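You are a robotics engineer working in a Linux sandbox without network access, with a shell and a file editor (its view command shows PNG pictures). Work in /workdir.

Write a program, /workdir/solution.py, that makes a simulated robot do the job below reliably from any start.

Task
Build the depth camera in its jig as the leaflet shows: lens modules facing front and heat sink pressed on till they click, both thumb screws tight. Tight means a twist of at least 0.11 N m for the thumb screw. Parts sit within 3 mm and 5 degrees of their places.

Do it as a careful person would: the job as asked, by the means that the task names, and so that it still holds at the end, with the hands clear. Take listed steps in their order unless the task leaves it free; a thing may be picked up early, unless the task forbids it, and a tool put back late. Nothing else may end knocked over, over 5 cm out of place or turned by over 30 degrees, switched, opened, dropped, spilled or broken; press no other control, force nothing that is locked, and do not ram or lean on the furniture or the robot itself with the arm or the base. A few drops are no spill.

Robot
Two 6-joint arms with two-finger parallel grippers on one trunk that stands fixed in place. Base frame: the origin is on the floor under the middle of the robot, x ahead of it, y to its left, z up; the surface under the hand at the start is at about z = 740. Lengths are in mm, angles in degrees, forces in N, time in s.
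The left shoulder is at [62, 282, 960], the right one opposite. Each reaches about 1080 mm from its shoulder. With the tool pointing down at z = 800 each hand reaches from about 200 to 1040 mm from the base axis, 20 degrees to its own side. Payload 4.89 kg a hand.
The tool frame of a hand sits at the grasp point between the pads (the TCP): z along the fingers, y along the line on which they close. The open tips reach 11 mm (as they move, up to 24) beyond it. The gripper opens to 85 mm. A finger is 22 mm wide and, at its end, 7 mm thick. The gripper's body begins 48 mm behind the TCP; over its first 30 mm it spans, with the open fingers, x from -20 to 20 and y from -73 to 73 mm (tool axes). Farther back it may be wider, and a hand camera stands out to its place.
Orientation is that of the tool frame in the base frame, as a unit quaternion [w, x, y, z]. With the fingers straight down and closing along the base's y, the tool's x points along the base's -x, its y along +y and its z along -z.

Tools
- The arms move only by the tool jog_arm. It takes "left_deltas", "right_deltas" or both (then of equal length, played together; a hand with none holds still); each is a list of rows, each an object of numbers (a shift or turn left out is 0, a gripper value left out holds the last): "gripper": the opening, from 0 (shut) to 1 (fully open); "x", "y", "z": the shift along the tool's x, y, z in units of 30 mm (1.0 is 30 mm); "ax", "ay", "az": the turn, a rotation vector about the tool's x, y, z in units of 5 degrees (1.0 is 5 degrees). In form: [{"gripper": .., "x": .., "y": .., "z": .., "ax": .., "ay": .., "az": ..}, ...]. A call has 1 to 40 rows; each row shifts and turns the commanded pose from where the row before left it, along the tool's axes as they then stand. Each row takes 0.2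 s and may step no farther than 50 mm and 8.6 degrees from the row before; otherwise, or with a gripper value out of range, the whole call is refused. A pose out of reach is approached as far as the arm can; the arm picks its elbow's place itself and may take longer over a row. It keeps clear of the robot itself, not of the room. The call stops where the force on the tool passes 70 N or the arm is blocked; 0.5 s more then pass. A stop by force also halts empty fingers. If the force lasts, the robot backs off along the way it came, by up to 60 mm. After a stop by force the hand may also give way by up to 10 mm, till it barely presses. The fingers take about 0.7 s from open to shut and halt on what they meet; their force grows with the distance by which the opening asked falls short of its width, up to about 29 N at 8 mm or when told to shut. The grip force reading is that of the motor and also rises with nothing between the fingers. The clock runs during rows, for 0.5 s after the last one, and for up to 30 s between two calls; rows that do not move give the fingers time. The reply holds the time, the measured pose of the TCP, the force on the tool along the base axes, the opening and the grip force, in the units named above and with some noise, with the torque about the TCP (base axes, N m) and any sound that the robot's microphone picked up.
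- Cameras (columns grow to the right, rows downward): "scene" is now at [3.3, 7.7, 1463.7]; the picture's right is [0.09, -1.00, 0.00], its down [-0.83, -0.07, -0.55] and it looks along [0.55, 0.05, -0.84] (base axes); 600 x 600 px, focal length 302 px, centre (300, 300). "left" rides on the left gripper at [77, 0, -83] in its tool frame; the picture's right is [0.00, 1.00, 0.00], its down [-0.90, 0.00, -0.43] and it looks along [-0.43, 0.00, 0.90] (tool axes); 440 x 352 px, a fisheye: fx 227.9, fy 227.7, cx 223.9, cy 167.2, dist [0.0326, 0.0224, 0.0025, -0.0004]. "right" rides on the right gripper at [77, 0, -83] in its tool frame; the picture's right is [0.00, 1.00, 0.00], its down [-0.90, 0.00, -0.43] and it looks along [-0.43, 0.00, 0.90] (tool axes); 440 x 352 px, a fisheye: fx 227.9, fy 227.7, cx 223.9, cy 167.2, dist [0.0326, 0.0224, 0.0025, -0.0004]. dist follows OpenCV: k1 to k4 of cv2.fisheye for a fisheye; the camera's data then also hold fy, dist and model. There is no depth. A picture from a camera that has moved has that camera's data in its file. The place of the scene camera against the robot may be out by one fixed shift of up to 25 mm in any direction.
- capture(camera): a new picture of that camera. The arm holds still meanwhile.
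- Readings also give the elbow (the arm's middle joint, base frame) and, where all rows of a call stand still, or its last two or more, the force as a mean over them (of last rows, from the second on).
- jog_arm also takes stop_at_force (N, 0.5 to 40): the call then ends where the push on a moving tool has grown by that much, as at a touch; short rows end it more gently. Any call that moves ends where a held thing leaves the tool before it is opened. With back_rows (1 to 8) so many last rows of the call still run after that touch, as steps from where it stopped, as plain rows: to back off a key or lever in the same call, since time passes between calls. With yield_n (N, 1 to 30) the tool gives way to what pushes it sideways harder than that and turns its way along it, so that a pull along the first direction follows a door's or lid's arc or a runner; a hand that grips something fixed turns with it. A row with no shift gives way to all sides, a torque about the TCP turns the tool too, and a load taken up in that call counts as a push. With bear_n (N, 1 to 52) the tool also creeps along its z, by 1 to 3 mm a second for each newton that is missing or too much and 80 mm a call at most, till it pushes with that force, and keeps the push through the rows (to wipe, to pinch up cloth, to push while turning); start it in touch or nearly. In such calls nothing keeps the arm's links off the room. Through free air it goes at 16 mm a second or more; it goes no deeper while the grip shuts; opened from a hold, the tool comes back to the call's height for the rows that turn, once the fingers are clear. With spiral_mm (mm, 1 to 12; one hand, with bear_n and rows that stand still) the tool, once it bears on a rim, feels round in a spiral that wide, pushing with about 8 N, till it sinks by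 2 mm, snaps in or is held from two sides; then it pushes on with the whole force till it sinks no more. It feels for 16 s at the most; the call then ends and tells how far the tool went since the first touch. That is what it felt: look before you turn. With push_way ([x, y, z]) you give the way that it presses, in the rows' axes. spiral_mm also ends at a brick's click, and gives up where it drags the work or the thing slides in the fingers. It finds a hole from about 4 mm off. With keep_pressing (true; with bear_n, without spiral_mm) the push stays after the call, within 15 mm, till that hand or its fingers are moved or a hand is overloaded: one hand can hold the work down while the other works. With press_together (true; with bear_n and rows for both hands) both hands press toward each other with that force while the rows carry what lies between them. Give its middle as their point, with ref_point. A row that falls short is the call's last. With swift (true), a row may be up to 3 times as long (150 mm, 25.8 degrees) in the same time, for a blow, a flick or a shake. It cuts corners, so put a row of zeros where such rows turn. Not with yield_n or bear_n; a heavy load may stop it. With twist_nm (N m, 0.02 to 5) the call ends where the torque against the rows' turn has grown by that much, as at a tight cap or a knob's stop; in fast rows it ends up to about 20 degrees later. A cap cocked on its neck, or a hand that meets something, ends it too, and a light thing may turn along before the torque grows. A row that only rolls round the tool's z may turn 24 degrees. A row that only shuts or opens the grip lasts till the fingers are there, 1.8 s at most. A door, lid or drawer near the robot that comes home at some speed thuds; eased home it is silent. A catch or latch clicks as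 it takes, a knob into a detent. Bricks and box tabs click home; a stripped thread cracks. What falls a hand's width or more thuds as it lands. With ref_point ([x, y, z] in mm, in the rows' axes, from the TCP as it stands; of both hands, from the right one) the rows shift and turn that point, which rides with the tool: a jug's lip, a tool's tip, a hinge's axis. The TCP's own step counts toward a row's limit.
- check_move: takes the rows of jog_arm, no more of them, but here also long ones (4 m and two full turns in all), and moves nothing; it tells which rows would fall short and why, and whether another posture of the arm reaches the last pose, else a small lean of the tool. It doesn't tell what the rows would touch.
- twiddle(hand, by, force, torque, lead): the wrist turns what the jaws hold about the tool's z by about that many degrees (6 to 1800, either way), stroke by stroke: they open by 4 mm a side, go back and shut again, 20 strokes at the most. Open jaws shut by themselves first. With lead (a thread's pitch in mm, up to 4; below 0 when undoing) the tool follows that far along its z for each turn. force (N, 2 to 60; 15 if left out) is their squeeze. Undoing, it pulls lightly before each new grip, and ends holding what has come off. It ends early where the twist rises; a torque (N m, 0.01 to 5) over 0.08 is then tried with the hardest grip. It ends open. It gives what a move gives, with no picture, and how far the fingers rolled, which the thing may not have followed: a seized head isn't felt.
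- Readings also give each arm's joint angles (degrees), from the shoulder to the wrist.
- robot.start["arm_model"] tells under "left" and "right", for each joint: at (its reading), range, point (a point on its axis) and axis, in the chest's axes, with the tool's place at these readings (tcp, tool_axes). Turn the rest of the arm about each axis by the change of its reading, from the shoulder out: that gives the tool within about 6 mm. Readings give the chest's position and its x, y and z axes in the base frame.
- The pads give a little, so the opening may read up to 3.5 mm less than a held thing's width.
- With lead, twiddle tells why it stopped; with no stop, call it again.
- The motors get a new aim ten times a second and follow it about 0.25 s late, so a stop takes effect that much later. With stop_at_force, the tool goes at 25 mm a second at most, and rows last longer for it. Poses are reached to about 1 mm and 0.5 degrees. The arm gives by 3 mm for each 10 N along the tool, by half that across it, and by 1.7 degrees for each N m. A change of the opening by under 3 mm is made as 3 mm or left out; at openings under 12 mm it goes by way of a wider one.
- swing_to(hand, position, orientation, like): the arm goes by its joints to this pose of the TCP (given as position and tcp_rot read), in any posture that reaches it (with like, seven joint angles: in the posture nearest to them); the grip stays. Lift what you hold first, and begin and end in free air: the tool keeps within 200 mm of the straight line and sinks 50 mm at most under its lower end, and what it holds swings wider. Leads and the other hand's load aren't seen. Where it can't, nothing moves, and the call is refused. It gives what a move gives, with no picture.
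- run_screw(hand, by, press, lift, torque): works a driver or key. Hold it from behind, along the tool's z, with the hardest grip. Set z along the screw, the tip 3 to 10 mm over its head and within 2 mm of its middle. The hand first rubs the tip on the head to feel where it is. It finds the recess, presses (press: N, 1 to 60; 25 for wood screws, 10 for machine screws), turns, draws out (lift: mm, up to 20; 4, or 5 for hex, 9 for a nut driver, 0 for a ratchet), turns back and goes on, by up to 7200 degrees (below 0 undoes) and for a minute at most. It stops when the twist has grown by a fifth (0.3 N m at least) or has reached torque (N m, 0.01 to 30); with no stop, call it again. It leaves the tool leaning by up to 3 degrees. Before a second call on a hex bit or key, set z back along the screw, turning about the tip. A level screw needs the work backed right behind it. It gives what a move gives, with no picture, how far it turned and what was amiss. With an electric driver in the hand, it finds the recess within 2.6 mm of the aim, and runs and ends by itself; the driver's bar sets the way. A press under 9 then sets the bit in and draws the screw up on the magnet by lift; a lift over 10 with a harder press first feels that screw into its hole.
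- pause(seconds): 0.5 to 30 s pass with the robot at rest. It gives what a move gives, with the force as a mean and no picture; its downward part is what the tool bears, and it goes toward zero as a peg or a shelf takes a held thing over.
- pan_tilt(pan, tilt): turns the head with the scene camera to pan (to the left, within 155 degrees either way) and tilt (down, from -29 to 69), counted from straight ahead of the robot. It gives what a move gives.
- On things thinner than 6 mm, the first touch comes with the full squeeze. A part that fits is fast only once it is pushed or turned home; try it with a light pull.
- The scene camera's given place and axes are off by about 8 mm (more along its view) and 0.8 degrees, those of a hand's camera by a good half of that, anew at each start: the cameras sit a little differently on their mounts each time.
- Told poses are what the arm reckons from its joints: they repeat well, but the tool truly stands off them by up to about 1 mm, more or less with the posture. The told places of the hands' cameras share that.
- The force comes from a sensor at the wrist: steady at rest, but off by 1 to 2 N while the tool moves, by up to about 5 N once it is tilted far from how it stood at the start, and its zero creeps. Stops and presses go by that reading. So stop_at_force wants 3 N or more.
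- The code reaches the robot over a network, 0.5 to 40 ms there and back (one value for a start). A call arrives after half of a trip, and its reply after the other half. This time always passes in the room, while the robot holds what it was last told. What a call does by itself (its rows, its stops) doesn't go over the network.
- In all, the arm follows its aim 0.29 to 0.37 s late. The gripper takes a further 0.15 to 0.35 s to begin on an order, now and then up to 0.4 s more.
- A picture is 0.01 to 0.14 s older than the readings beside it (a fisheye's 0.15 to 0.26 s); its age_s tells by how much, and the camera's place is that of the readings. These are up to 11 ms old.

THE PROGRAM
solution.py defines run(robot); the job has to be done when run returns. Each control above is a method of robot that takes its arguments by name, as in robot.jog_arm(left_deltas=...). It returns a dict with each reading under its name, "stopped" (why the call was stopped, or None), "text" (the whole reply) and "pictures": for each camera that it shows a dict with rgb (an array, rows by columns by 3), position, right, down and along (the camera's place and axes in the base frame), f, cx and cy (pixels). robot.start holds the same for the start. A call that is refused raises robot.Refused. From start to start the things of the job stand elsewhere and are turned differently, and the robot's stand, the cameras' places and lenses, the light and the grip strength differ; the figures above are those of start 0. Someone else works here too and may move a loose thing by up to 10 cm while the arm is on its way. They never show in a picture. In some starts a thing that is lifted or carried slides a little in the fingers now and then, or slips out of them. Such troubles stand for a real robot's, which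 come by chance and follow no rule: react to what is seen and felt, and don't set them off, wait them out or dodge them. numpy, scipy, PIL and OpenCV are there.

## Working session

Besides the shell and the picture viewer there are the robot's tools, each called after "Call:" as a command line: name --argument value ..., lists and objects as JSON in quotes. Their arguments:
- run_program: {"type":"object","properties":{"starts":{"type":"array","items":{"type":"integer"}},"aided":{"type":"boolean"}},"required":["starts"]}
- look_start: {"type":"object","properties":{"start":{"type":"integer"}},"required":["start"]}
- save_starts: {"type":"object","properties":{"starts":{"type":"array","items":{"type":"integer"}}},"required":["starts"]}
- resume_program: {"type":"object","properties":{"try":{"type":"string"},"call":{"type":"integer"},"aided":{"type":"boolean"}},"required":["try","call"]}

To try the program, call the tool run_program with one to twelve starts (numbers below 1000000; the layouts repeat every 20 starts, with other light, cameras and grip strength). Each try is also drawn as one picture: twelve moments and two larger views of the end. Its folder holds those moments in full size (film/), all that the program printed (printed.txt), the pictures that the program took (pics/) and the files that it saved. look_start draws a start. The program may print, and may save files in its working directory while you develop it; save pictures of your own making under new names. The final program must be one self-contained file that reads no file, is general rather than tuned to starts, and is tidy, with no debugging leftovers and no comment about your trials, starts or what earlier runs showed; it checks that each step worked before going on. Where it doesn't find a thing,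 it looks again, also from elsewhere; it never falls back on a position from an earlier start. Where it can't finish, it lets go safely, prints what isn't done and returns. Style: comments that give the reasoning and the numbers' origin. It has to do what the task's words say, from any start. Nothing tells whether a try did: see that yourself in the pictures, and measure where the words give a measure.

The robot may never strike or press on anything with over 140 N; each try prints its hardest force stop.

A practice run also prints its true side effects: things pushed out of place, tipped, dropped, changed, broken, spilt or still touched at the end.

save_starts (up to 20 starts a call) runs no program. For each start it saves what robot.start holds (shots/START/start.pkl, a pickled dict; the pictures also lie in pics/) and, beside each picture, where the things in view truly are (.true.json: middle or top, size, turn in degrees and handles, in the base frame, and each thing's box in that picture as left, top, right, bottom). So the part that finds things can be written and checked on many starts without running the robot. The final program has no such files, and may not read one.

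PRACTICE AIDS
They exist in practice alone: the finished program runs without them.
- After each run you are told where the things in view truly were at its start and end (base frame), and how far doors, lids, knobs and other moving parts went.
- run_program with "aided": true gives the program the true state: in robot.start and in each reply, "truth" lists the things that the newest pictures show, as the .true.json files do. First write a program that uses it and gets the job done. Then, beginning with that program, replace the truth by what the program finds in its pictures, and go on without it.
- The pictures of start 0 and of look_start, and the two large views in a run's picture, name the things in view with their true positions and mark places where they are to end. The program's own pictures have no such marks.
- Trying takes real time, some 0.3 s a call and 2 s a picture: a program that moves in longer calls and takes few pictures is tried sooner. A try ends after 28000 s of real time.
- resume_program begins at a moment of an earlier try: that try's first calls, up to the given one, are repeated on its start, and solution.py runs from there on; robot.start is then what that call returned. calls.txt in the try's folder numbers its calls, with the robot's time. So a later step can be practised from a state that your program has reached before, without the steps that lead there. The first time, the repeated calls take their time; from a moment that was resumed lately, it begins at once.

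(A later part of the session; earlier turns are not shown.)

```bash
cd /workdir && cat src/f_arm.py src/g_table.py
```

```text
# ---------------------------------------------------------------------------
# The arms.
# ---------------------------------------------------------------------------
FULL_GAP = 85.0
FINGERS_DOWN = turn(y=180)     # the task's "straight down" pose: the camera is on the robot's side
GIVE = 0.5                     # mm that the arm gives for each newton, as measured when it presses down


class Trouble(Exception):
    """A step did not come out as it should."""


class Lost(Trouble):
    """A part is not to be found."""


def hand_down(position, bearing=0.0, lean=0.0):
    """The tool pointing down, its camera looking towards that heading; a lean above 0 raises the camera."""
    return shift(*position) @ turn(z=bearing) @ FINGERS_DOWN @ turn(y=lean)


class Arm:
    def __init__(self, robot, side, state):
        self.robot, self.side, self.state = robot, side, state
        self.sign = 1 if side == "left" else -1
        self.mount_error, self.offset = np.eye(4), np.zeros(3)    # of the camera on the hand, of the arm in the room
        self.aim = self.pose    # the commanded pose, which the rows of jog_arm build on
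        self.base_joint = np.array(robot.start["arm_model"][side]["point"][0][:2])
        self.greys, self.clicks = [], 0

    @property
    def pose(self):
        w, x, y, z = self.state[self.side + "_tcp_rot"]
        return pose(self.state[self.side + "_position"] + self.offset, Rotation.from_quat([x, y, z, w]).as_matrix())

    @property
    def white(self):
        """The bench's grey as this camera shows it. The first pictures show the most of the bench."""
        return np.median(self.greys[:5], 0)

    @property
    def gap(self):
        return self.state[self.side + "_finger_gap"]

    @property
    def force(self):
        return np.array(self.state.get(self.side + "_mean force", self.state[self.side + "_ft_force"]))

    def call(self, control, **arguments):
        reply = getattr(self.robot, control)(**arguments)
        if "clock" in reply:
            self.state.clear()
            self.state.update(reply)
        self.clicks += any(sound in str(reply.get("heard")) for sound in ("snap", "click"))
        return reply

    def look(self):
        picture = self.call("capture", camera=self.side)["pictures"][self.side]
        self.greys.append(bench_colour(picture["rgb"]) if len(self.greys) < 5 else None)
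        return View(picture, self)

    def split(self, T):
        """A tool pose as its lean (a rotation vector) and its heading, counted from the middle of the wrist's range."""
        lean = tipping(UP, -T[:3, 2])
        bearing = heading(-(turn(*-lean) @ T)[:3, 0])
        return lean, wrap(bearing - self.middle(T[:3, 3]))

    def middle(self, position):
        """The heading of the arm's plane, at which the last joint reads 0. The wrist stands 134 mm off that plane."""
        out = position[:2] - self.base_joint
        return heading(out) + self.sign * np.degrees(np.arcsin(134 / max(np.linalg.norm(out), 200)))

    def path(self, start, goal, step):
        """Poses along a straight line. The turn goes the way that keeps the last joint within its 175 degrees."""
        (lean0, roll0), (lean1, roll1) = self.split(start), self.split(goal)
        a, b = start[:3, 3], goal[:3, 3]
        bearing0, bearing1 = roll0 + self.middle(a), roll1 + self.middle(b)
        turning = np.linalg.norm(lean1 - lean0) + abs(bearing1 - bearing0)
        n = int(max(np.linalg.norm(b - a) / step, turning / 8)) + 1
        return [shift(*(a + t * (b - a))) @ turn(*(lean0 + t * (lean1 - lean0)))
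                @ turn(z=bearing0 + t * (bearing1 - bearing0)) @ FINGERS_DOWN for t in np.arange(1, n + 1) / n]

    def rows(self, poses):
        steps = [inv(a) @ b for a, b in zip([self.aim] + poses, poses)]
        return [dict(zip(("x", "y", "z", "ax", "ay", "az"), map(float, [*(s[:3, 3] / 30), *(rotvec(s) / 5)])))
                for s in steps]

    def play(self, poses, gap=None, **options):
        """Runs through the poses. Gives the reason if the robot stopped on the way."""
        for i in range(0, len(poses), 40):
            part = poses[i:i + 40]
            rows = self.rows(part)
            if gap is not None and i == 0:
                rows[0]["gripper"] = float(np.clip(gap / FULL_GAP, 0, 1))
            stopped = self.call("jog_arm", **{self.side + "_deltas": rows}, **options)["stopped"]
            if not stopped:
                self.aim = part[-1]
                continue
            # After a touch the commanded pose stays on the row's line; after any other stop it is the measured one.
            row = min(int(re.search(r"row (\d+)|$", stopped)[1] or 1), len(part))
            before, after = ([self.aim] + part)[row - 1:row + 1]
            way = unit((after - before)[:3, 3])
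            on_line = shift(*way * (way @ (self.pose - after)[:3, 3])) @ after
            self.aim = on_line if "row's line" in stopped and max(apart(on_line, self.pose)) < 1.5 else self.pose
            return stopped
        return None

    def route(self, goals, step):
        poses = [self.aim]
        for goal in goals:
            poses += self.path(poses[-1], goal, step)
        return poses[1:]

    def reaches(self, *goals):
        poses = self.route(goals, 100)
        poses = poses[::-(len(poses) // 40 + 1)][::-1]    # check_move takes 40 rows, but long ones
        return "short" not in self.call("check_move", **{self.side + "_deltas": self.rows(poses)})["text"]

    def follow(self, poses, gap=None, **options):
        """Runs through poses in free air and comes to rest there."""
        # Two rows of rest: the arm follows 0.37 s late at the worst, and a picture may be 0.26 s old.
        stopped = self.play(poses + poses[-1:] * 2, gap, **options)
        if stopped:
            raise Trouble(f"the {self.side} arm stopped: {stopped}")
        # Errors in the commanded pose must not add up. But each pose is also missed by up to 0.5 mm at random,
        # so only a part of a small difference is taken over.
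        off = inv(self.aim) @ self.pose
        gains = (0.4, 0.2) if max(apart(self.aim, self.pose)) < 1.5 else (1, 1)
        self.aim = self.aim @ motion([*gains[0] * off[:3, 3], *gains[1] * rotvec(off)])

    def move(self, *goals, step=45.0, **options):
        self.follow(self.route(goals, step), **options)

    def creep(self, *goals):
        """Moves close by things, and stops at a touch. The force reading is off by up to 2 N in motion."""
        self.move(*goals, step=5.0, stop_at_force=6)

    def grip(self, gap):
        self.play([self.aim], gap)
        return self.gap


# ---------------------------------------------------------------------------
# The loose parts: how each may lie, how it can be held and where it goes.
# ---------------------------------------------------------------------------
Grip = namedtuple("Grip", "pose width cost seats")    # the tool in the part's frame; seats: it fits into the case


def top_grips(tips, closing, width, asides):
    """Grips from above with the finger tips at tips or, at some cost, beside or above that place."""
    return [Grip(frame(tips, -UP, way * closing) @ shift(aside, 0, -higher - tip_reach(width)), width,
                 2 * abs(aside) + 3 * higher, True)
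            for way in (1, -1) for higher in (0, 3) for aside in asides]


def slant_grips(middle, closing, width):
    """Grips from all round the closing line, to turn a part over or to take it out of a tight spot."""
    return [Grip(frame(middle, np.cross(closing, (0.6, 0.5, 0.4)) if closing[2] else -UP, way * closing)
                 @ turn(y=slant) @ shift(aside, 0, depth - tip_reach(width)), width, 3 * abs(aside) + 4 * (4 - depth), False)
            for way in (1, -1) for slant in range(0, 360, 15) for depth in (4, 2, 0, -2) for aside in (0, -2, 2)]


class Thing:
    def __init__(self, name, shape, place=None):
        self.name, self.shape, self.pose = name, shape, place

    @property
    def middle(self):
        return apply(self.pose, self.shape.centre)


class Part(Thing):
    """A thing that goes onto its base, at seat (in the base's frame)."""
    ups, tilt = [UP], 15      # the axes that may point up where it lies, and by how much they may be off
    twins = []                # changes of its pose that leave it looking much the same
    symmetries = [np.eye(4)]  # changes of its pose in which it fits just as well
    rests = [UP]              # the axes that may point up where it is put down: each is a quarter turn from the first
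    sure = 0.5                # the share of its edges that must agree in every view; look-alikes stay below it
    clicks = False
    loose = 0.0               # mm that it stands above its seat before it is pressed or screwed home
    release = 6.0             # mm by which the fingers open at the seat
    # Where it is tried, one after the other. Arm and cameras together are good to about 1 mm.
    asides = [np.eye(4)] + [shift(*r * level(first + step)) for r, first in ((1.2, 0), (2.2, 30))
                            for step in (0, 180, 60, 240, 120, 300)]

    def __init__(self, name, shape, base, seat):
        super().__init__(name, shape)
        self.base, self.seat = base, seat
        self.seated = self.held = False
        self.last_seen = None

    @property
    def home(self):
        return self.base.pose @ self.seat

    def off_seat(self):
        """By how much it is beside its seat, above it, and turned from it."""
        off = apply(inv(self.home), self.middle) - self.shape.centre
        return np.hypot(*off[:2]), off[2], min(apart(self.pose, self.home @ s)[1] for s in self.symmetries)

    def plain(self, T):
        """One pose for all those that can't be told apart."""
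        return T

    def odds(self, T):
        """What speaks for a pose besides the picture, in shares of agreeing edges."""
        return 0.0


class Board(Part):
    side, paint, size = "left", "green", 80
    grips = top_grips((0, 4, CAN_TOP - 10), Y, 12, (0, -6, 6))
    hover, entry = 45, 5


class Lens(Part):
    side, size, ups, tilt, clicks = "left", 18, [UP, -Y], 25, True
    twins = [around((0, 0, 10.5), turn(y=roll)) for roll in (90, 180, 270)]
    rests = [UP, X, -X, -Y]
    # In the case the fingers have room only before and behind a module: one of them bears on the barrel's rim.
    grips = (top_grips((0, -2.8, 6), Y, 21.6, (0, -3, 3))
             + slant_grips((0, -2.8, 10), Y, 21.6) + slant_grips((0, 0, 10), X, 18))
    hover, entry, loose = 30, 2.7, 1.0

    def __init__(self, paint, board):
        super().__init__(paint + " lens module", lens_shape(paint), board, shift(*SOCKETS[paint], BOARD_TOP))
        self.paint = paint

    def odds(self, T):
        # The chamfer is out of sight on an upright model, which so has fewer edges that can disagree.
        return 0.08 * (T[2, 2] < 0.5 and np.abs(T[2, :3]).max() > 0.9999)


class Sink(Part):
    side, paint, size, ups, clicks = "left", "fins", 36, [UP, Y], True
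    sure = 0.6
    symmetries = [np.eye(4), turn(z=180)]
    rests = [UP, Y, -Y]
    grips = top_grips((0, 0, 7), X, 36, (0, -3, 3)) + slant_grips((0, 0, 9), X, 36) + slant_grips((0, 0, 9), Y, 18)
    hover, entry, loose = 30, 2.0, 1.4


class Plate(Part):
    side, paint, size, ups, tilt = "right", "teal", 94, [UP, Y], 10
    # The lens barrels stand close behind the plate: the fingers take only its top 6.5 mm.
    grips = top_grips((0, 0, 24.7), Y, 4, (0, -10, 10))
    rests = []
    hover, entry = 42, 32
    release = 10.0    # below 12 mm the gripper would first open wider
    # Its chamfers centre it from side to side, but each end has to hit a slot that is only 1.4 mm wider than it.
    asides = [shift(y=y) @ turn(z=yaw) for y, yaw in ((0, 0), (0.7, 0), (-0.7, 0), (0, 0.8), (0, -0.8), (1.4, 0), (-1.4, 0),
                                                      (0.7, 0.8), (-0.7, -0.8), (0.7, -0.8), (-0.7, 0.8), (0, 0))]

    def plain(self, T):
        return T if T[0, 1] > 0 else T @ turn(z=180)    # in its holder its back is away from the robot


class Cover(Part):
    side, paint, size, tilt = "right", "beige", 100, 10
    twins = [turn(z=180)]
    grips = top_grips((0, -2, 2.5), X, 15.5, (0, -12, 12))
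    hover, entry = 30, 5


class Screw(Part):
    side, paint, size, ups, tilt = "right", "black", 18, [UP, X], 25
    # By its paint the head is much like a ball: its axis may point any way.
    twins = [around((0, 0, HEAD_HEIGHT / 2), turn(*slant * level(bearing)))
             for slant, step in ((45, 60), (90, 30), (135, 60), (180, 360)) for bearing in range(0, 360, step)]
    sure = 0.43
    symmetries = [turn(z=bearing) for bearing in range(0, 360, 15)]
    rests = [X, -X]
    grips = ([grip for bearing in range(0, 180, 15) for grip in top_grips((0, 0, 3), level(bearing), 17.6, (0,))]
             + [grip for bearing in range(0, 180, 30) for grip in slant_grips((0, 0, 7), level(bearing), 17.6)])
    hover, entry, loose = 30, SHAFT_LENGTH, 4.2

    def plain(self, T):
        across = np.cross(UP, T[:3, 2])
        return frame(T[:3, 3], T[:3, 2], across if np.linalg.norm(across) > 0.01 else Y)


def parts_in_order(case):
    """The leaflet's steps."""
    board = Board("circuit board", board_shape(), case, BOARD_IN_CASE)
    cover = Cover("cover", cover_shape(), case, COVER_IN_CASE)
    return [board, *(Lens(paint, board) for paint in ("red", "yellow", "blue")),
            Sink("heat sink", sink_shape(), board, shift(*SOCKETS["heat sink"], CHIP_TOP)),
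            Plate("face plate", plate_shape(), case, PLATE_IN_CASE), cover,
            *(Screw(side + " thumb screw", screw_shape(), cover, shift(*post, 0))
              for side, post in zip(("left", "right"), POSTS))]


def recognise(part, spot, views, others, pads):
    """The pose of the part near that spot, and how sure it is: the least that any one view agrees with it."""
    shape = part.shape

    def merit(result):
        T, share = result
        # Nothing sinks into the ground; what seems to hover is fitted wrongly, unless it lies on something else.
        return share + 0.5 * paint_share(shape, T, views) + part.odds(T) - 0.05 * abs(min(over_ground(shape, T, pads), 2))

    guesses = [T @ twin for up in part.ups for T in search(shape, spot, views, [up], part.tilt)[0][:1]
               for twin in [np.eye(4)] + part.twins]
    rough = [fit(shape, T, views, [3, 3, 3, 8, 8, 8], (4, 3, 2, 1.5), others, T @ shift(*shape.centre)) for T in guesses]
    results = []
    for T, _ in sorted(rough, key=merit, reverse=True)[:6]:
        T, share = settle(shape, [T], views, others, 6)
        T = part.plain(T)
        results.append((T, share))
        # Most things lie flat, and a fit can be some degrees off: the flat pose wins unless it fits clearly worse.
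        axis = max(np.vstack([T[:3, :3].T, -T[:3, :3].T]), key=lambda axis: axis[2])
        if angle(axis, UP) < 15:
            T = around(apply(T, shape.centre), turn(*tipping(axis, UP))) @ T
            T, share = settle(shape, [T, shift(z=-over_ground(shape, T, pads)) @ T], views, others, 0.01)
            results.append((part.plain(T), share + 0.08))
    global LAST; LAST=[(float(merit(r)),float(r[1]),r[0]) for r in results]
    T = max(results, key=merit)[0]
    gap = over_ground(shape, T, pads)
    if abs(gap) < 1.3:    # it lies on the ground, whose height is known better than the pictures tell
        T = fit(shape, shift(z=-gap) @ T, views, [1, 1, 0.01, 0.01, 0.01, 1], (1.5, 1.2), others, shift(*apply(T, shape.centre)))[0]
    painted = paint_share(shape, T, views) > 0.2
    return T, painted * min(agreement(shape, T, [view], others) for view in views)


def over_ground(shape, T, pads):
    """How far the shape is above the bench and the pads that lie on it."""
    points = apply(T, shape.hull)
    on_pad = np.any([(np.abs(apply(inv(pad), points)[:, :2]) < (113, 98)).all(1) for pad in pads], 0)
    return (points[:, 2] - np.where(on_pad, PAD_Z, BENCH_Z)).min()
```

```bash
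cd /workdir && cat src/h_bench.py src/i_plan.py
```

```text
# ---------------------------------------------------------------------------
# What is known of the bench, and the looks that find it out.
# ---------------------------------------------------------------------------
CLOSE_LOOKS = [(-45, -15), (0, 12), (45, -15)]    # bearing and lean: three lines of sight about 45 degrees apart
LOOKOUT_Z = 1060.0                                # from here one picture takes in a whole pad and what is round it


def looking_at(point, bearing, lean, distance):
    """The tool pose that shows the point a little above the picture's middle, clear of the fingers."""
    T = hand_down((0, 0, 0), bearing, lean)
    return shift(*(point - apply(T @ MOUNT, (0, -0.09 * distance, distance)))) @ T


def lookout(x, y, z=LOOKOUT_Z):
    """The tool pose with the camera at that place, looking nearly straight down."""
    return looking_at(np.array([x, y, z]), 0, 15, 0)


class Bench:
    def __init__(self, robot):
        state = dict(robot.start)
        self.arms = {side: Arm(robot, side, state) for side in ("left", "right")}
        self.case = Thing("case", CASE)
        self.pads = {side: Thing(side + " pad", pad_shape(side)) for side in self.arms}
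        self.parts = parts_in_order(self.case)
        self.parked = set()

    def things(self, but=None):
        return [thing for thing in (self.case, *self.pads.values(), *self.parts) if thing.pose is not None and thing is not but]

    def screens(self, but, point):
        """The things near that point whose places are known well enough to tell what they hide."""
        return [(thing.shape, thing.pose) for thing in self.things(but) if getattr(thing, "seated", True)
                and np.linalg.norm(thing.middle - point) < thing.shape.radius + 100]

    # ----- Getting about -----

    def travel(self, arm, goal, gap=None, load=None):
        """Moves up, over the highest thing on the bench and down to goal. load: points that ride with the tool."""
        body = [hand_shape(round(g), True).hull for g in (arm.gap, arm.gap if gap is None else gap)]
        body = np.vstack(body + ([] if load is None else [load]))
        ceiling = 10 + max([JIG_Z + CASE_TOP] + [apply(t.pose, t.shape.hull)[:, 2].max() for t in self.things()
                                                 if not getattr(t, "held", False)])

        def raised(T):
            return shift(z=max(0.0, ceiling - apply(T, body)[:, 2].min())) @ T

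        stops = [raised(arm.aim), raised(goal)]
        if self.case.pose is not None and np.linalg.norm((goal - arm.aim)[:2, 3]) > 100:
            # Leaflets stand along the back of the bench: a longer way sideways is gone in front of them.
            front = self.case.pose[0, 3] + 60
            stops[1:1] = [shift(x=front - T[0, 3]) @ T for T in stops if T[0, 3] > front + 20]
        poses = [arm.aim]
        for i, stop in enumerate(stops + [goal]):
            if np.abs(stop - poses[-1]).max() > 1e-6:
                leg = arm.path(poses[-1], stop, 35)
                poses += [raised(T) for T in leg] if 0 < i < len(stops) else leg
        arm.follow(poses[1:] or poses, gap)

    def park(self, arm):
        if arm.side not in self.parked:
            self.travel(arm, hand_down((420, arm.sign * 480, 1000)), FULL_GAP)
            self.parked.add(arm.side)

    def use(self, side):
        """That arm, with the other one out of its way."""
        self.park(self.arms["left" if side == "right" else "right"])
        self.parked.discard(side)
        return self.arms[side]

    def arm_for(self, part, point):
        """The arm on the side of the part's pad, unless the point is well over on the other side."""
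        across = point[1] - self.case.pose[1, 3]
        return self.use(part.side if abs(across) < 150 else "left" if across > 0 else "right")

    def look(self, arm, T, gap=FULL_GAP):
        self.travel(arm, T, gap)
        return arm.look()

    def look_closely(self, arm, point, looks, distance=175):
        if arm.split(arm.aim)[1] + arm.middle(arm.aim[:3, 3]) > 0:
            looks = looks[::-1]    # begin with the bearing that is nearer
        views = []
        for bearing, lean in looks:
            # Very near the robot and very far from it, some leans are out of reach.
            poses = [looking_at(point, bearing, lean + change, distance) for change in (0, 12, -12, -24)]
            views.append(self.look(arm, next((T for T in poses if arm.reaches(T)), poses[0])))
        return views

    # ----- The first look round -----

    def survey(self):
        views = []
        for side in ("right", "left"):
            arm = self.use(side)
            self.calibrate(arm)
            own = [self.look(arm, T) for T in self.lookouts(arm)]
            beside = [p for p in spots("pink", 200, own) if arm.sign * (p - self.case.middle)[1] > 0]
            T, share = find_pad(self.pads[side].shape, own, beside[:1])
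            if share > 0.3:
                self.pads[side].pose = shift(z=PAD_Z - T[2, 3]) @ T
            views += own
        # The heat sink comes last: anything of bare metal looks like it, and by then the rest is accounted for.
        for part in sorted(self.parts, key=lambda part: isinstance(part, Sink)):
            part.pose = next(iter(self.sightings(part, views)), None)
            part.last_seen = None if part.pose is None else part.middle

    def lookouts(self, arm):
        x, y = self.case.pose[:2, 3]
        return [lookout(x - 90, y + arm.sign * 140), lookout(x - 40, y + arm.sign * 330)]

    def calibrate(self, arm):
        """Looks at the case from four sides, to learn where the camera truly sits and where the case is."""
        for x, y in ((600, 30), (520, -120), (520, 180), (680, 30)):
            case = self.case.pose
            if case is None:
                view = self.look(arm, lookout(x, y))
                case, share = find_case(view, spots("beige", 100, [view])[:3])
                if share < 0.5:    # the case gives 0.65 or more, anything else under 0.5
                    continue
                case = shift(*case[:2, 3], JIG_Z) @ turn(z=heading(case[:3, 0]))
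            # The third look is with the fingers nearly shut, which shows their pads.
            looks = [(-90 * arm.sign, 0, 130, FULL_GAP), (0, 0, 130, FULL_GAP), (0, -25, 100, 20), (90 * arm.sign, 0, 130, FULL_GAP)]
            views = [self.look(arm, hand_down(case[:3, 3] + up * UP + (0 if lean else 15) * level(bearing), bearing, lean), gap)
                     for bearing, lean, up, gap in looks]
            case, share = calibrate(arm, views, case)
            print(f"{arm.side} calib", fmt(case), share, fmt(arm.mount_error)) #DEV
            if share > 0.45:
                if self.case.pose is None:
                    self.case.pose = shift(*case[:2, 3], JIG_Z) @ turn(z=heading(case[:3, 0]))
                # Each arm reckons its place up to 1 mm off. From here on both count from the case.
                arm.offset = (self.case.pose - case)[:3, 3]
                arm.aim = shift(*arm.offset) @ arm.aim
                return
            arm.mount_error = np.eye(4)
        raise Trouble("the case can't be made out")

    # ----- Finding a part -----

    def sightings(self, part, views, near=None):
        """Rough poses that the part may have by these views, the likeliest first."""
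        if near is None:    # the middle of its pad, give or take
            near = self.case.middle + (0, 260 * self.arms[part.side].sign, 0)

        def doubt(spot):
            # Plugs, leads and the leaflet's drawings can look like parts, but they lie farther off or are known.
            column = np.array([(*spot[:2], z) for z in np.arange(BENCH_Z, BENCH_Z + 60, 4)])
            taken = any(t.shape.distance(apply(inv(t.pose), column)).min() < 4
                        for t in self.things(part) if t not in self.pads.values())
            return 0.5 * taken + max(0.0, np.linalg.norm((spot - near)[:2]) - 140) / 300

        # The bench's front edge is 250 mm before the case.
        places = [spot for spot in spots(part.paint, part.size, views) if -240 < spot[0] - self.case.middle[0] < 300]
        found = []
        for rank, spot in sorted(enumerate(places), key=lambda place: 0.04 * place[0] + doubt(place[1]))[:5]:
            nearest = sorted(views, key=lambda view: np.linalg.norm(view.pose[:3, 3] - spot))[:2]
            T = search(part.shape, self.on_top(part, spot), nearest, part.ups, part.tilt)[0][0]
            T, share = fit(part.shape, T, nearest, [3, 3, 3, 6, 6, 6], about=T @ shift(*part.shape.centre))
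            looks = share + paint_share(part.shape, T, nearest)
            if looks > 0.4:
                found.append((looks - 0.04 * rank - doubt(apply(T, part.shape.centre)), T))
        print("sightings", part.name, [(round(float(m), 2), apply(T, part.shape.centre).round().tolist()) for m, T in found]) #DEV
        return [T for _, T in sorted(found, key=lambda f: -f[0])]

    def on_top(self, part, spot):
        """The spot at the height at which a small thing would lie there."""
        column = np.array([(*spot[:2], z) for z in np.arange(BENCH_Z, BENCH_Z + 70, 2)])
        solid = np.any([shape.distance(apply(inv(T), column)) < 1 for shape, T in self.screens(part, spot)] + [column[:, 2] == BENCH_Z], 0)
        return column[solid][-1] + 10 * UP

    def leads(self, part):
        """Points at which to look for the part: where it was, then what ever wider looks turn up."""
        if part.pose is not None:
            yield part.middle
        x, y = self.case.pose[:2, 3]
        if part.last_seen is not None:
            near = part.last_seen
            arm = self.arm_for(part, near)
            views = [self.look(arm, lookout(np.clip(near[0] - 60, 380, x + 60), near[1] + aside)) for aside in (-60, 60)]
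            yield from (apply(T, part.shape.centre) for T in self.sightings(part, views, near)[:3])
        for low in (False, True):
            for side in sorted(self.arms, key=lambda side: side != part.side):
                arm = self.use(side)
                places = [lookout(max(x - back, 380), y + arm.sign * out, 960) for back, way in ((200, 1), (20, -1))
                          for out in (40, 220, 400)[::way]] if low else self.lookouts(arm)
                views = [self.look(arm, T) for T in places]
                yield from (apply(T, part.shape.centre) for T in self.sightings(part, views)[:3])

    def find(self, part):
        """Measures how the part lies. Gives the arm that did so, which is the one to take it."""
        tried = []
        for point in self.leads(part):
            arm = self.arm_for(part, point)
            # A place that turns up again may hold the part half hidden: look from other sides, and ask for less.
            again = min(2, sum(np.linalg.norm((point - p)[:2]) < 20 for p in tried))
            tried.append(point)
            views = self.look_closely(arm, point, [(b + (0, 50, -50)[again], lean + 5 * again) for b, lean in CLOSE_LOOKS])
            if self.make_out(part, point, views, part.sure - 0.05 * again):
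                for other in self.parts:    # the fingers will have to get past its neighbours
                    if other is not part and not other.seated and other.pose is not None:
                        if np.linalg.norm(other.middle - part.middle) < other.shape.radius + part.shape.radius + 30:
                            self.make_out(other, other.middle, views, other.sure - 0.15)
                return arm
            part.pose = None
        raise Lost(f"the {part.name} is nowhere to be seen")

    def make_out(self, part, point, views, needed):
        pads = [pad.pose for pad in self.pads.values() if pad.pose is not None]
        T, sure = recognise(part, point, views, self.screens(part, point), pads)
        middle = apply(T, part.shape.centre)
        print("make_out", part.name, np.round(point), "->", fmt(T), "tilt %.0f sure %.2f" % (angle(T[:3, 2], UP), sure)) #DEV
        same = [other for other in self.parts if other is not part and other.pose is not None
                and other.paint == part.paint and np.linalg.norm(other.middle - middle) < 10]
        if sure < needed or any(other.seated for other in same):
            return False
        for other in same:    # the two screws are alike: they swap their names
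            other.pose, other.last_seen = part.pose, part.last_seen
            if other.pose is not None and np.linalg.norm(other.middle - middle) < 10:
                other.pose = None
        part.pose, part.last_seen = T, middle
        return True


# ---------------------------------------------------------------------------
# Choosing a grip, and where to take the part with it.
# ---------------------------------------------------------------------------
Plan = namedtuple("Plan", "grip opening target seating")
STAND_OFF = 45.0    # mm before the grip at which the camera has a last clear look
# The outermost points of the hand, its camera and the wrist, in the tool frame.
OUTLINE = np.array([(0, 73, -50), (0, -73, -50), (100, 0, -80), (100, 0, -130)]
                   + [(*55 * level(a)[:2], -back) for a in range(0, 360, 90) for back in (150, 250, 330)])


def awkwardness(bench, arm, T):
    """The cost of a tool pose: by its lean, by the wrist's roll, and by how far it may reach into a leaflet."""
    lean, roll = angle(T[:3, 2], -UP), abs(arm.split(T)[1])
    sideways = abs(90 - angle(T[:3, 1], UP))
    if lean > 62 or sideways > 42 or roll > 165:
        return np.inf
    # The leaflets stand 110 mm or more behind the case's middle, lean back by 0.6 and are 265 mm high.
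    x, _, z = (apply(T, OUTLINE) - (bench.case.pose[0, 3], 0, BENCH_Z)).T
    into_leaflet = np.max(x - 110 - 0.6 * z, where=z < 300, initial=-np.inf)
    return 0.2 * lean + lean ** 2 / 200 + 0.5 * sideways + roll / 25 + 2 * max(0.0, into_leaflet + 15)


def room(shape, T, things):
    """The least distance between a shape at T and the things or the bench."""
    points = apply(T, shape.hull)
    least, points = points[:, 2].min() - BENCH_Z, points[points[:, 2] < BENCH_Z + 80]
    for thing in things:
        near = points[np.linalg.norm(points - thing.middle, axis=1) < thing.shape.radius + 6]
        if len(near):
            least = min(least, thing.shape.distance(apply(inv(thing.pose), near)).min(),
                        shape.distance(apply(inv(T) @ thing.pose, thing.shape.hull)).min())
    return least


def finger_room(grip, opening, T, things):
    """The least room that the hand has, open or shut, at a part with pose T."""
    return min(room(hand_shape(round(gap, 1), True), T @ grip.pose, things) for gap in (opening, grip.width))


def free_places(bench, arm, part):
    """The two places on the arm's pad that are farthest from all else."""
    pad = bench.pads[arm.side]
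    if pad.pose is None:
        return []
    places = apply(pad.pose, [(x, y, 0) for x in range(-75, 76, 15) for y in range(-60, 61, 15)])
    standing = np.vstack([np.vstack([apply(t.pose, t.shape.hull), t.middle]) for t in bench.things(part)])
    standing = standing[standing[:, 2] > PAD_Z + 1, :2]
    merit = np.array([min(np.linalg.norm(standing - p[:2], axis=1).min(), part.shape.radius + 45) for p in places])
    merit -= 0.02 * np.abs(places[:, 0] - 580)    # where the arm leans most freely
    for thing in bench.things(part):
        merit -= 100 * (thing.shape.distance(apply(inv(thing.pose), places + 7 * UP)) < 6.9) * (thing is not pad)
    first = places[merit.argmax()]
    return [first, places[(merit - 100 * (np.linalg.norm(places - first, axis=1) < 50)).argmax()]]


def targets(part, grip, places):
    """Where a part may be taken with that grip: the cost, its pose there, and whether that is its seat."""
    approach = grip.pose[:3, 2]
    if not places:
        # A screw may be set into its hole with the hand aslant, to be taken anew from above.
        if grip.seats or (isinstance(part, Screw) and angle(approach, -UP) < 62):
            yield from ((0 if grip.seats else 100, part.home @ s, True) for s in part.symmetries)
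        return
    for up in part.rests:
        if angle(approach, -up) < 62 and abs(grip.pose[:3, 1] @ up) < 0.1:
            lying = turn(*tipping(up, UP))
            lying[:3, 3] = -apply(lying, part.shape.centre) * (1, 1, 0) - apply(lying, part.shape.hull)[:, 2].min() * UP
            for place in places:
                for yaw in range(0, 360, 30):
                    T = shift(*place) @ turn(z=yaw) @ lying
                    # Best upright and turned as in the case; else with its top to one side, where there is room to lean.
                    yield (0.1 * angle(T[:3, 0], part.home[:3, 0]) if up is UP else 200 + 30 * abs(T[0, 2])), T, False


def plan(bench, arm, part, in_seat=False):
    """The cheapest way to take the part to its seat; failing that, to a place from which that will be easier."""
    things = bench.things(part)
    picks = []
    for grip in part.grips:
        cost = grip.cost + awkwardness(bench, arm, part.pose @ grip.pose)
        if cost < np.inf and (grip.seats or not in_seat):
            # Wide open fingers forgive the most; narrower ones get past a neighbour.
            for opening, extra in ((grip.width + 14, 0), (max(grip.width + 7, 13), 5)):
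                clear = finger_room(grip, opening, part.pose, things)
                picks.append((cost + extra + 4 * max(0.0, 3.5 - clear), clear, grip, opening))
                if clear > 3.5:
                    break
    if in_seat:
        return Plan(*min(picks, key=lambda pick: pick[0] + 20 * max(0.0, 1 - pick[1]))[2:], part.pose, True)
    # The measured poses are good to about 1 mm. As a last resort the fingers may brush a neighbour.
    for least in (1.2, -1.5):
        for places in ([], free_places(bench, arm, part)):
            options = [(cost + extra + awkwardness(bench, arm, T @ grip.pose), Plan(grip, opening, T, seating))
                       for cost, clear, grip, opening in picks if clear > least
                       for extra, T, seating in targets(part, grip, places)]
            refusals = 0
            for cost, option in sorted(options, key=lambda option: option[0]):
                grip, _, T, seating = option
                if cost == np.inf or refusals > 40:
                    break
                if not (seating and grip.seats):
                    T = shift(z=part.loose if seating else 0) @ T
                    if finger_room(grip, grip.width + part.release, T, things) < 1.2:
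                        continue
                    if not seating and room(part.shape, shift(z=3) @ T, things) < 2.5:
                        continue
                start, end = part.pose @ grip.pose, T @ grip.pose
                if arm.reaches(start @ shift(z=-STAND_OFF), start, shift(z=60) @ start, shift(z=60) @ end, end):
                    print("plan", part.name, "cost %.0f" % cost, "open", option.opening, "seating", seating, "pick", fmt(start), "lean %.0f roll %.0f" % (angle(start[:3, 2], -UP), arm.split(start)[1]), "end", fmt(end), "lean %.0f roll %.0f" % (angle(end[:3, 2], -UP), arm.split(end)[1]), "room %.1f" % finger_room(grip, option.opening, part.pose, things)) #DEV
                    return option
                refusals += 1
    raise Trouble(f"the fingers can't get at the {part.name}")
```

```bash
cd /workdir && cat src/j_job.py; cat dev/dbg.py
```

```text
# ---------------------------------------------------------------------------
# The job.
# ---------------------------------------------------------------------------
PRESS = 30.0         # N: the task says that push fits take 24 N at the most; these click at about 19
TWIST = 0.16         # N m: the 0.11 asked for, and a margin for the wrist's sensor
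PITCH = 0.8          # mm: the thumb screws are M5


def take_hold(bench, arm, part, grip, opening):
    """Shuts the fingers on the part. Gives its pose in the tool frame."""
    view = bench.look(arm, part.pose @ grip.pose @ shift(z=-STAND_OFF), opening)
    screens = bench.screens(part, part.middle)
    # One view can't tell height from distance, so it corrects only the place on the bench.
    T, share = fit(part.shape, part.pose, [view], [1, 1, 0.05, 0.01, 0.01, 1], (4, 3, 2, 1.5, 1.2), screens, shift(*part.middle))
    print("hover", part.name, fmt(inv(part.pose) @ T), "share %.2f paint %.2f" % (share, paint_share(part.shape, T, [view]))) #DEV
    if share < 0.3 or paint_share(part.shape, T, [view]) < 0 or apart(T, part.pose)[0] > 3:
        raise Trouble("it is no longer where it was")
    part.pose = T
    goal = T @ grip.pose
    arm.creep(goal @ shift(z=-STAND_OFF / 2), goal)
    missed = (inv(arm.pose) @ goal)[:3, 3]
    gap = arm.grip(0)
    print("gripped", gap, arm.state[arm.side + "_finger_force"], arm.force, "missed", missed.round(2)) #DEV
    if abs(gap - grip.width) > 2.5:
        raise Trouble(f"the fingers shut to {gap} mm, not to {grip.width}")
    part.held = True
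    # The pads centre the part between them; along them it stays where it was.
    return shift(*missed * (1, 0, 1)) @ inv(grip.pose)


def in_hand(part, held, view):
    """The part's pose in the tool frame, checked in a picture. Between the pads it can only slide and swivel."""
    about = view.tool @ shift(z=20)
    T, share = fit(part.shape, view.tool @ held, [view], [0.7, 0.3, 0.05, 0.3, 0.7, 0.3], about=about)
    slid, slid_share = max((fit(part.shape, about @ shift(x, 0, 0) @ inv(about) @ view.tool @ held, [view],
                                [3, 0.3, 0.05, 0.3, 6, 0.3], (6, 4, 3, 2, 1.5, 1.2), about=about)
                            for x in (-3, 0, 3, 6)), key=lambda result: result[1])
    print("in hand", part.name, "tight", fmt(inv(about) @ T @ inv(held) @ shift(z=20)), "%.2f" % share, "loose", fmt(inv(about) @ slid @ inv(held) @ shift(z=20)), "%.2f" % slid_share, "paint %.2f" % paint_share(part.shape, T, [view]), "gap", view.gap) #DEV
    note(kind='in_hand', part=part.name, held=held, tool=view.tool, tight=inv(view.tool) @ T, loose=inv(view.tool) @ slid) #DEV
    return inv(view.tool) @ (slid if slid_share > share + 0.15 else T)


def carry(bench, arm, part, held, target):
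    """Lifts the part, takes it above the target and looks at it there. Gives its pose in the hand, and the view."""
    width = arm.gap
    arm.move(shift(z=10) @ arm.aim, step=5.0, stop_at_force=15)
    bench.travel(arm, shift(z=part.hover) @ target @ inv(held), load=apply(held, part.shape.hull))
    view = arm.look()
    if arm.gap < width - 2:
        raise Trouble("it has slipped out of the fingers")
    return in_hand(part, held, view), view


def lower(arm, goal, entry):
    """Goes straight down to the goal or to a touch. Gives the height that is left."""
    arm.creep(shift(z=entry + 3) @ goal)
    # Slowly where a touch is to be expected: at 3.5 mm a second the arm's lag adds only 2 N to it.
    heights = [entry + 3]
    while heights[-1] > -3:
        heights.append(heights[-1] - (2.5 if 5 < heights[-1] < entry - 4 else 0.7))
    arm.play([shift(z=z) @ goal for z in heights[1:]], stop_at_force=3.5)
    return arm.pose[2, 3] - goal[2, 3]


def measure_base(bench, part, views, others=()):
    """Measures anew what the part goes onto, near its seat. The board has 1.4 mm of play all round on its pins."""
    base, place = part.base, part.home[:3, 3]
    others = bench.screens(base, place) + list(others)
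    starts = [(0, 0)] + [(x, y) for x in (-1.5, 1.5) for y in (-1.5, 1.5) if isinstance(base, Board)]
    return max((fit(base.shape, shift(*start) @ base.pose, views, [0.7, 0.7, 0.05, 0.01, 0.01, 0.4], others=others, about=shift(*place))
                for start in starts), key=lambda result: result[1])


def insert(bench, arm, part, held, target):
    """Sets the part onto its seat, and presses it home if it clicks. It stays in the hand."""
    seat, picked = inv(part.base.pose) @ target, held
    for aside in part.asides:
        held, view = carry(bench, arm, part, picked, target)
        # The base is measured in the same picture as the part, so that the camera's own error drops out.
        base, share = measure_base(bench, part, [view], [(part.shape, view.tool @ held)])
        goal = base @ seat @ aside @ inv(held)
        print("base", fmt(inv(part.base.pose) @ base), "%.2f" % share) #DEV
        idle = arm.force
        height = lower(arm, goal, part.entry) - part.loose
        print("lowered %.2f" % height, "aside", fmt(aside), "dxy", (arm.pose - goal)[:2, 3].round(2), "F", (arm.force - idle).round(1), arm.state[arm.side + "_torque"]) #DEV
        # A rim and the rest before the click are too near in height to be told apart by a touch.
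        if height < (2.6 if part.clicks else 1.8) and (not part.clicks or press(arm, idle)):
            return held, idle
    raise Trouble("it does not go into its seat")


def press(arm, idle):
    """Presses down in steps of 6 N. Tells whether the part clicked."""
    clicks = arm.clicks
    for _ in range(12):
        push = (arm.force - idle)[2]
        print("   press z %.2f F" % arm.pose[2, 3], (arm.force - idle).round(1)) #DEV
        if arm.clicks > clicks or push > PRESS - 2:
            break
        arm.play([shift(z=-GIVE * min(6.0, PRESS - push) * t) @ arm.aim for t in (0.5, 1, 1)])
    ease_off(arm, idle)
    return arm.clicks > clicks


def ease_off(arm, idle):
    push = (arm.force - idle)[2]
    if push > 2:
        arm.play([shift(z=GIVE * push) @ arm.aim] * 2)


def tighten(arm, part):
    """Turns the screw in until it is tight."""
    # The thread takes 4.5 mm, or about 2050 degrees; half as much again is allowed for it to catch.
    left = 3100
    while left > 0:
        reply = arm.call("twiddle", hand=arm.side, by=1080, force=15, torque=TWIST, lead=PITCH)
        arm.aim = arm.pose
        left -= max(abs(reply.get("fingers rolled", 0)), 360)
        print("twiddled z %.2f" % (arm.pose[2, 3] - part.home[2, 3]), "dxy", (arm.pose - part.home)[:2, 3].round(2), reply["stopped"], arm.force, left) #DEV
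        if reply["stopped"]:
            if "torque asked for" in reply["stopped"]:
                return
            break
    raise Trouble("it has not come tight")


def let_go(arm, part):
    """Opens the fingers just enough and draws them back."""
    if arm.state[arm.side + "_finger_force"] > 3:
        arm.grip(arm.gap + part.release)
    part.held = False
    arm.move(arm.aim @ shift(z=-10), arm.aim @ shift(z=-35), step=12)


def confirm(bench, arm, part):
    """Measures the part at its seat."""
    views = bench.look_closely(arm, apply(part.home, part.shape.centre), CLOSE_LOOKS)
    if isinstance(part.base, Part):
        # The board and the cover can shift a little under the fingers; what is fitted to them goes along.
        base, share = measure_base(bench, part, views, [(part.shape, part.home)])
        print("base now", fmt(inv(part.base.home) @ base), "%.2f" % share) #DEV
        for other in bench.parts:
            if other.base is part.base and other.seated:
                other.pose = base @ inv(part.base.pose) @ other.pose
        part.base.pose = base
    home = min((part.home @ s for s in part.symmetries), key=lambda T: apart(T, part.pose)[1])
    middle = apply(home, part.shape.centre)
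    screens = bench.screens(part, middle)
    tilt = 0.3 if isinstance(part, Screw) else 1.5    # a screw's own outline tells little of its tilt
    starts = [(0, 0, 0), (0, 0, 3), (0, 0, 6)] + [(x, y, 0) for x in (-1.5, 1.5) for y in (-1.5, 1.5)]
    part.pose, share = max((fit(part.shape, shift(*start) @ home, views, [2, 2, 2, tilt, tilt, 2], others=screens, about=shift(*middle))
                            for start in starts), key=lambda result: result[1])
    beside, above, turned = part.off_seat()
    print("confirm", part.name, fmt(inv(home) @ part.pose), "beside %.1f above %.1f turned %.1f share %.2f" % (beside, above, turned, share), "paint %.2f" % paint_share(part.shape, part.pose, views)) #DEV
    if share < 0.3:
        raise Trouble("it is not to be seen at its seat")
    # The task allows 3 mm and 5 degrees; the rest is left for the error of this measure.
    if np.hypot(beside, max(above, 0)) > 2.4 or turned > 4:
        raise Trouble(f"it is {beside:.1f} mm beside its seat, {above:.1f} mm above it and turned by {turned:.0f} degrees")
    # The seats are level and at known heights, more exactly so than the pictures tell.
    part.pose = shift(*part.pose[:2, 3], home[2, 3]) @ turn(z=heading(part.pose[:3, 0]))


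def set_down(bench, arm, part, held, target):
    held, _ = carry(bench, arm, part, held, target)
    lower(arm, target @ inv(held), 8)
    part.pose = arm.pose @ held


def attempt(bench, part):
    """Brings the part one step nearer to being fitted. Tells whether it is fitted now."""
    arm = bench.find(part)
    beside, above, turned = part.off_seat()
    screw = isinstance(part, Screw)
    in_seat = beside < (4 if screw else 1.5) and above < part.loose + 2 and turned < (22 if screw else 4)
    if in_seat and screw:
        part.pose = shift(z=np.clip(above, 0, part.loose)) @ part.home
    grip, opening, target, seating = plan(bench, arm, part, in_seat)
    final, idle, held = seating and grip.seats, arm.force, None
    try:
        held = take_hold(bench, arm, part, grip, opening)
        if not seating:
            set_down(bench, arm, part, held, target)
        elif not in_seat:
            held, idle = insert(bench, arm, part, held, target)
            part.pose = arm.pose @ held
        elif part.clicks:
            press(arm, idle)
        if final and screw:
            tighten(arm, part)
        let_go(arm, part)
    except Trouble:
        recover(bench, arm, part, grip, held)
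        raise
    part.last_seen = part.middle
    if final:
        confirm(bench, arm, part)
    return final


def recover(bench, arm, part, grip, held):
    """Leaves the part at rest and the hand empty and clear, whatever went wrong."""
    if part.held and abs(arm.gap - grip.width) < 2.5 and arm.state[arm.side + "_finger_force"] > 3:
        try:
            set_down(bench, arm, part, held, part.pose)    # where it was taken from
        except Trouble:
            arm.play([shift(z=-z) @ arm.aim for z in np.arange(2, 80, 2)], stop_at_force=4)
            part.pose = arm.pose @ held
    elif part.held:
        part.pose, part.last_seen = None, arm.pose[:3, 3]
    try:
        let_go(arm, part)
    except Trouble:
        arm.play(arm.route([shift(z=40) @ arm.aim], 10))


def install(bench, part):
    troubles = 0
    for _ in range(12):
        try:
            if attempt(bench, part):
                part.seated = True
                print(f"The {part.name} is fitted.")
                return
        except Trouble as trouble:
            print(f"The {part.name}: {trouble}.")
            troubles += 1
            if troubles == 7 or isinstance(trouble, Lost):
                break
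    raise Trouble(f"the {part.name} could not be fitted")


def run(robot):
    bench = Bench(robot)
    try:
        bench.survey()
        for part in bench.parts:
            install(bench, part)
    except (Trouble, robot.Refused) as trouble:
        print(f"Giving up: {trouble}. Not fitted: " + ", ".join(part.name for part in bench.parts if not part.seated) + ".")
    for arm in bench.arms.values():
        try:
            bench.park(arm)
        except (Trouble, robot.Refused) as trouble:
            print(f"The {arm.side} arm is not parked: {trouble}.")


# ---- dev only
import json as _json, time as _time
_LOG=open('calls.jsonl','w') if not globals().get('OFFLINE') else None
_call=Arm.call
def _logged(self,control,**a):
    import sys
    t=_time.time(); r=_call(self,control,**a); _N[0]+=1
    f=sys._getframe(1); names=[]
    while f and len(names)<7: names.append(f.f_code.co_name); f=f.f_back
    d={k:v for k,v in r.items() if k not in('pictures',)}
    d.update(bias=0,control=control,side=self.side,stack=names,aim=self.aim.round(4).tolist(),mount=self.mount_error.round(5).tolist(),offset=self.offset.tolist(),gap=self.gap,real=_time.time()-t,
             args={k:(len(v) if k.endswith('deltas') else v) for k,v in a.items()},tag=getattr(self,'tag',None))
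    _LOG.write(_json.dumps(d,default=lambda o:np.asarray(o).tolist())+'\n'); _LOG.flush()
    for line in ([] if control=="check_move" else r["text"].split("\n")):
        if not line.startswith(('clock','left_','right_','chest','head pan','left joints','right joints','stopped in row','strokes')) and line.strip() and line!='taken': print('   >>',r.get('clock'),line[:300])
    return r
if _LOG: Arm.call=_logged
_N=[0]
def note(**d):
    if _LOG:
        with open('notes.jsonl','a') as f: f.write(_json.dumps(dict(d,call=_N[0]),default=lambda o:np.asarray(o).tolist())+'\n')
_print=print
def print(*a,**k):
    t=' '.join(str(x) for x in a)
    with open('dev.txt','a') as f: f.write('%d %s\n'%(_N[0],t))
    if t.startswith(('Giving','The ','!')) and not t.endswith('is fitted.'): _print(t)
def fmt(T): return '%s %s'%(np.round(T[:3,3],2).tolist(),np.round(rotvec(T),2).tolist())

class Resumed:
    def __init__(s,robot):
        s.r=robot; st=dict(robot.start)
        if len(st.get('pictures',{}))<3:
            st=dict(robot.pause(seconds=.5)); st['pictures']={}; tr={}
            for c in('scene','left','right'):
                r=robot.capture(camera=c); st['pictures'][c]=r['pictures'][c]
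                for t in r.get('truth',[]): tr[t['name'],str(t.get('centre'))]=t
            st['truth']=list(tr.values())
            st['arm_model']={h:{'point':[[60,y,0]]} for h,y in(('left',420),('right',-420))}
        s.start=st
    def __getattr__(s,n): return getattr(s.r,n)
```

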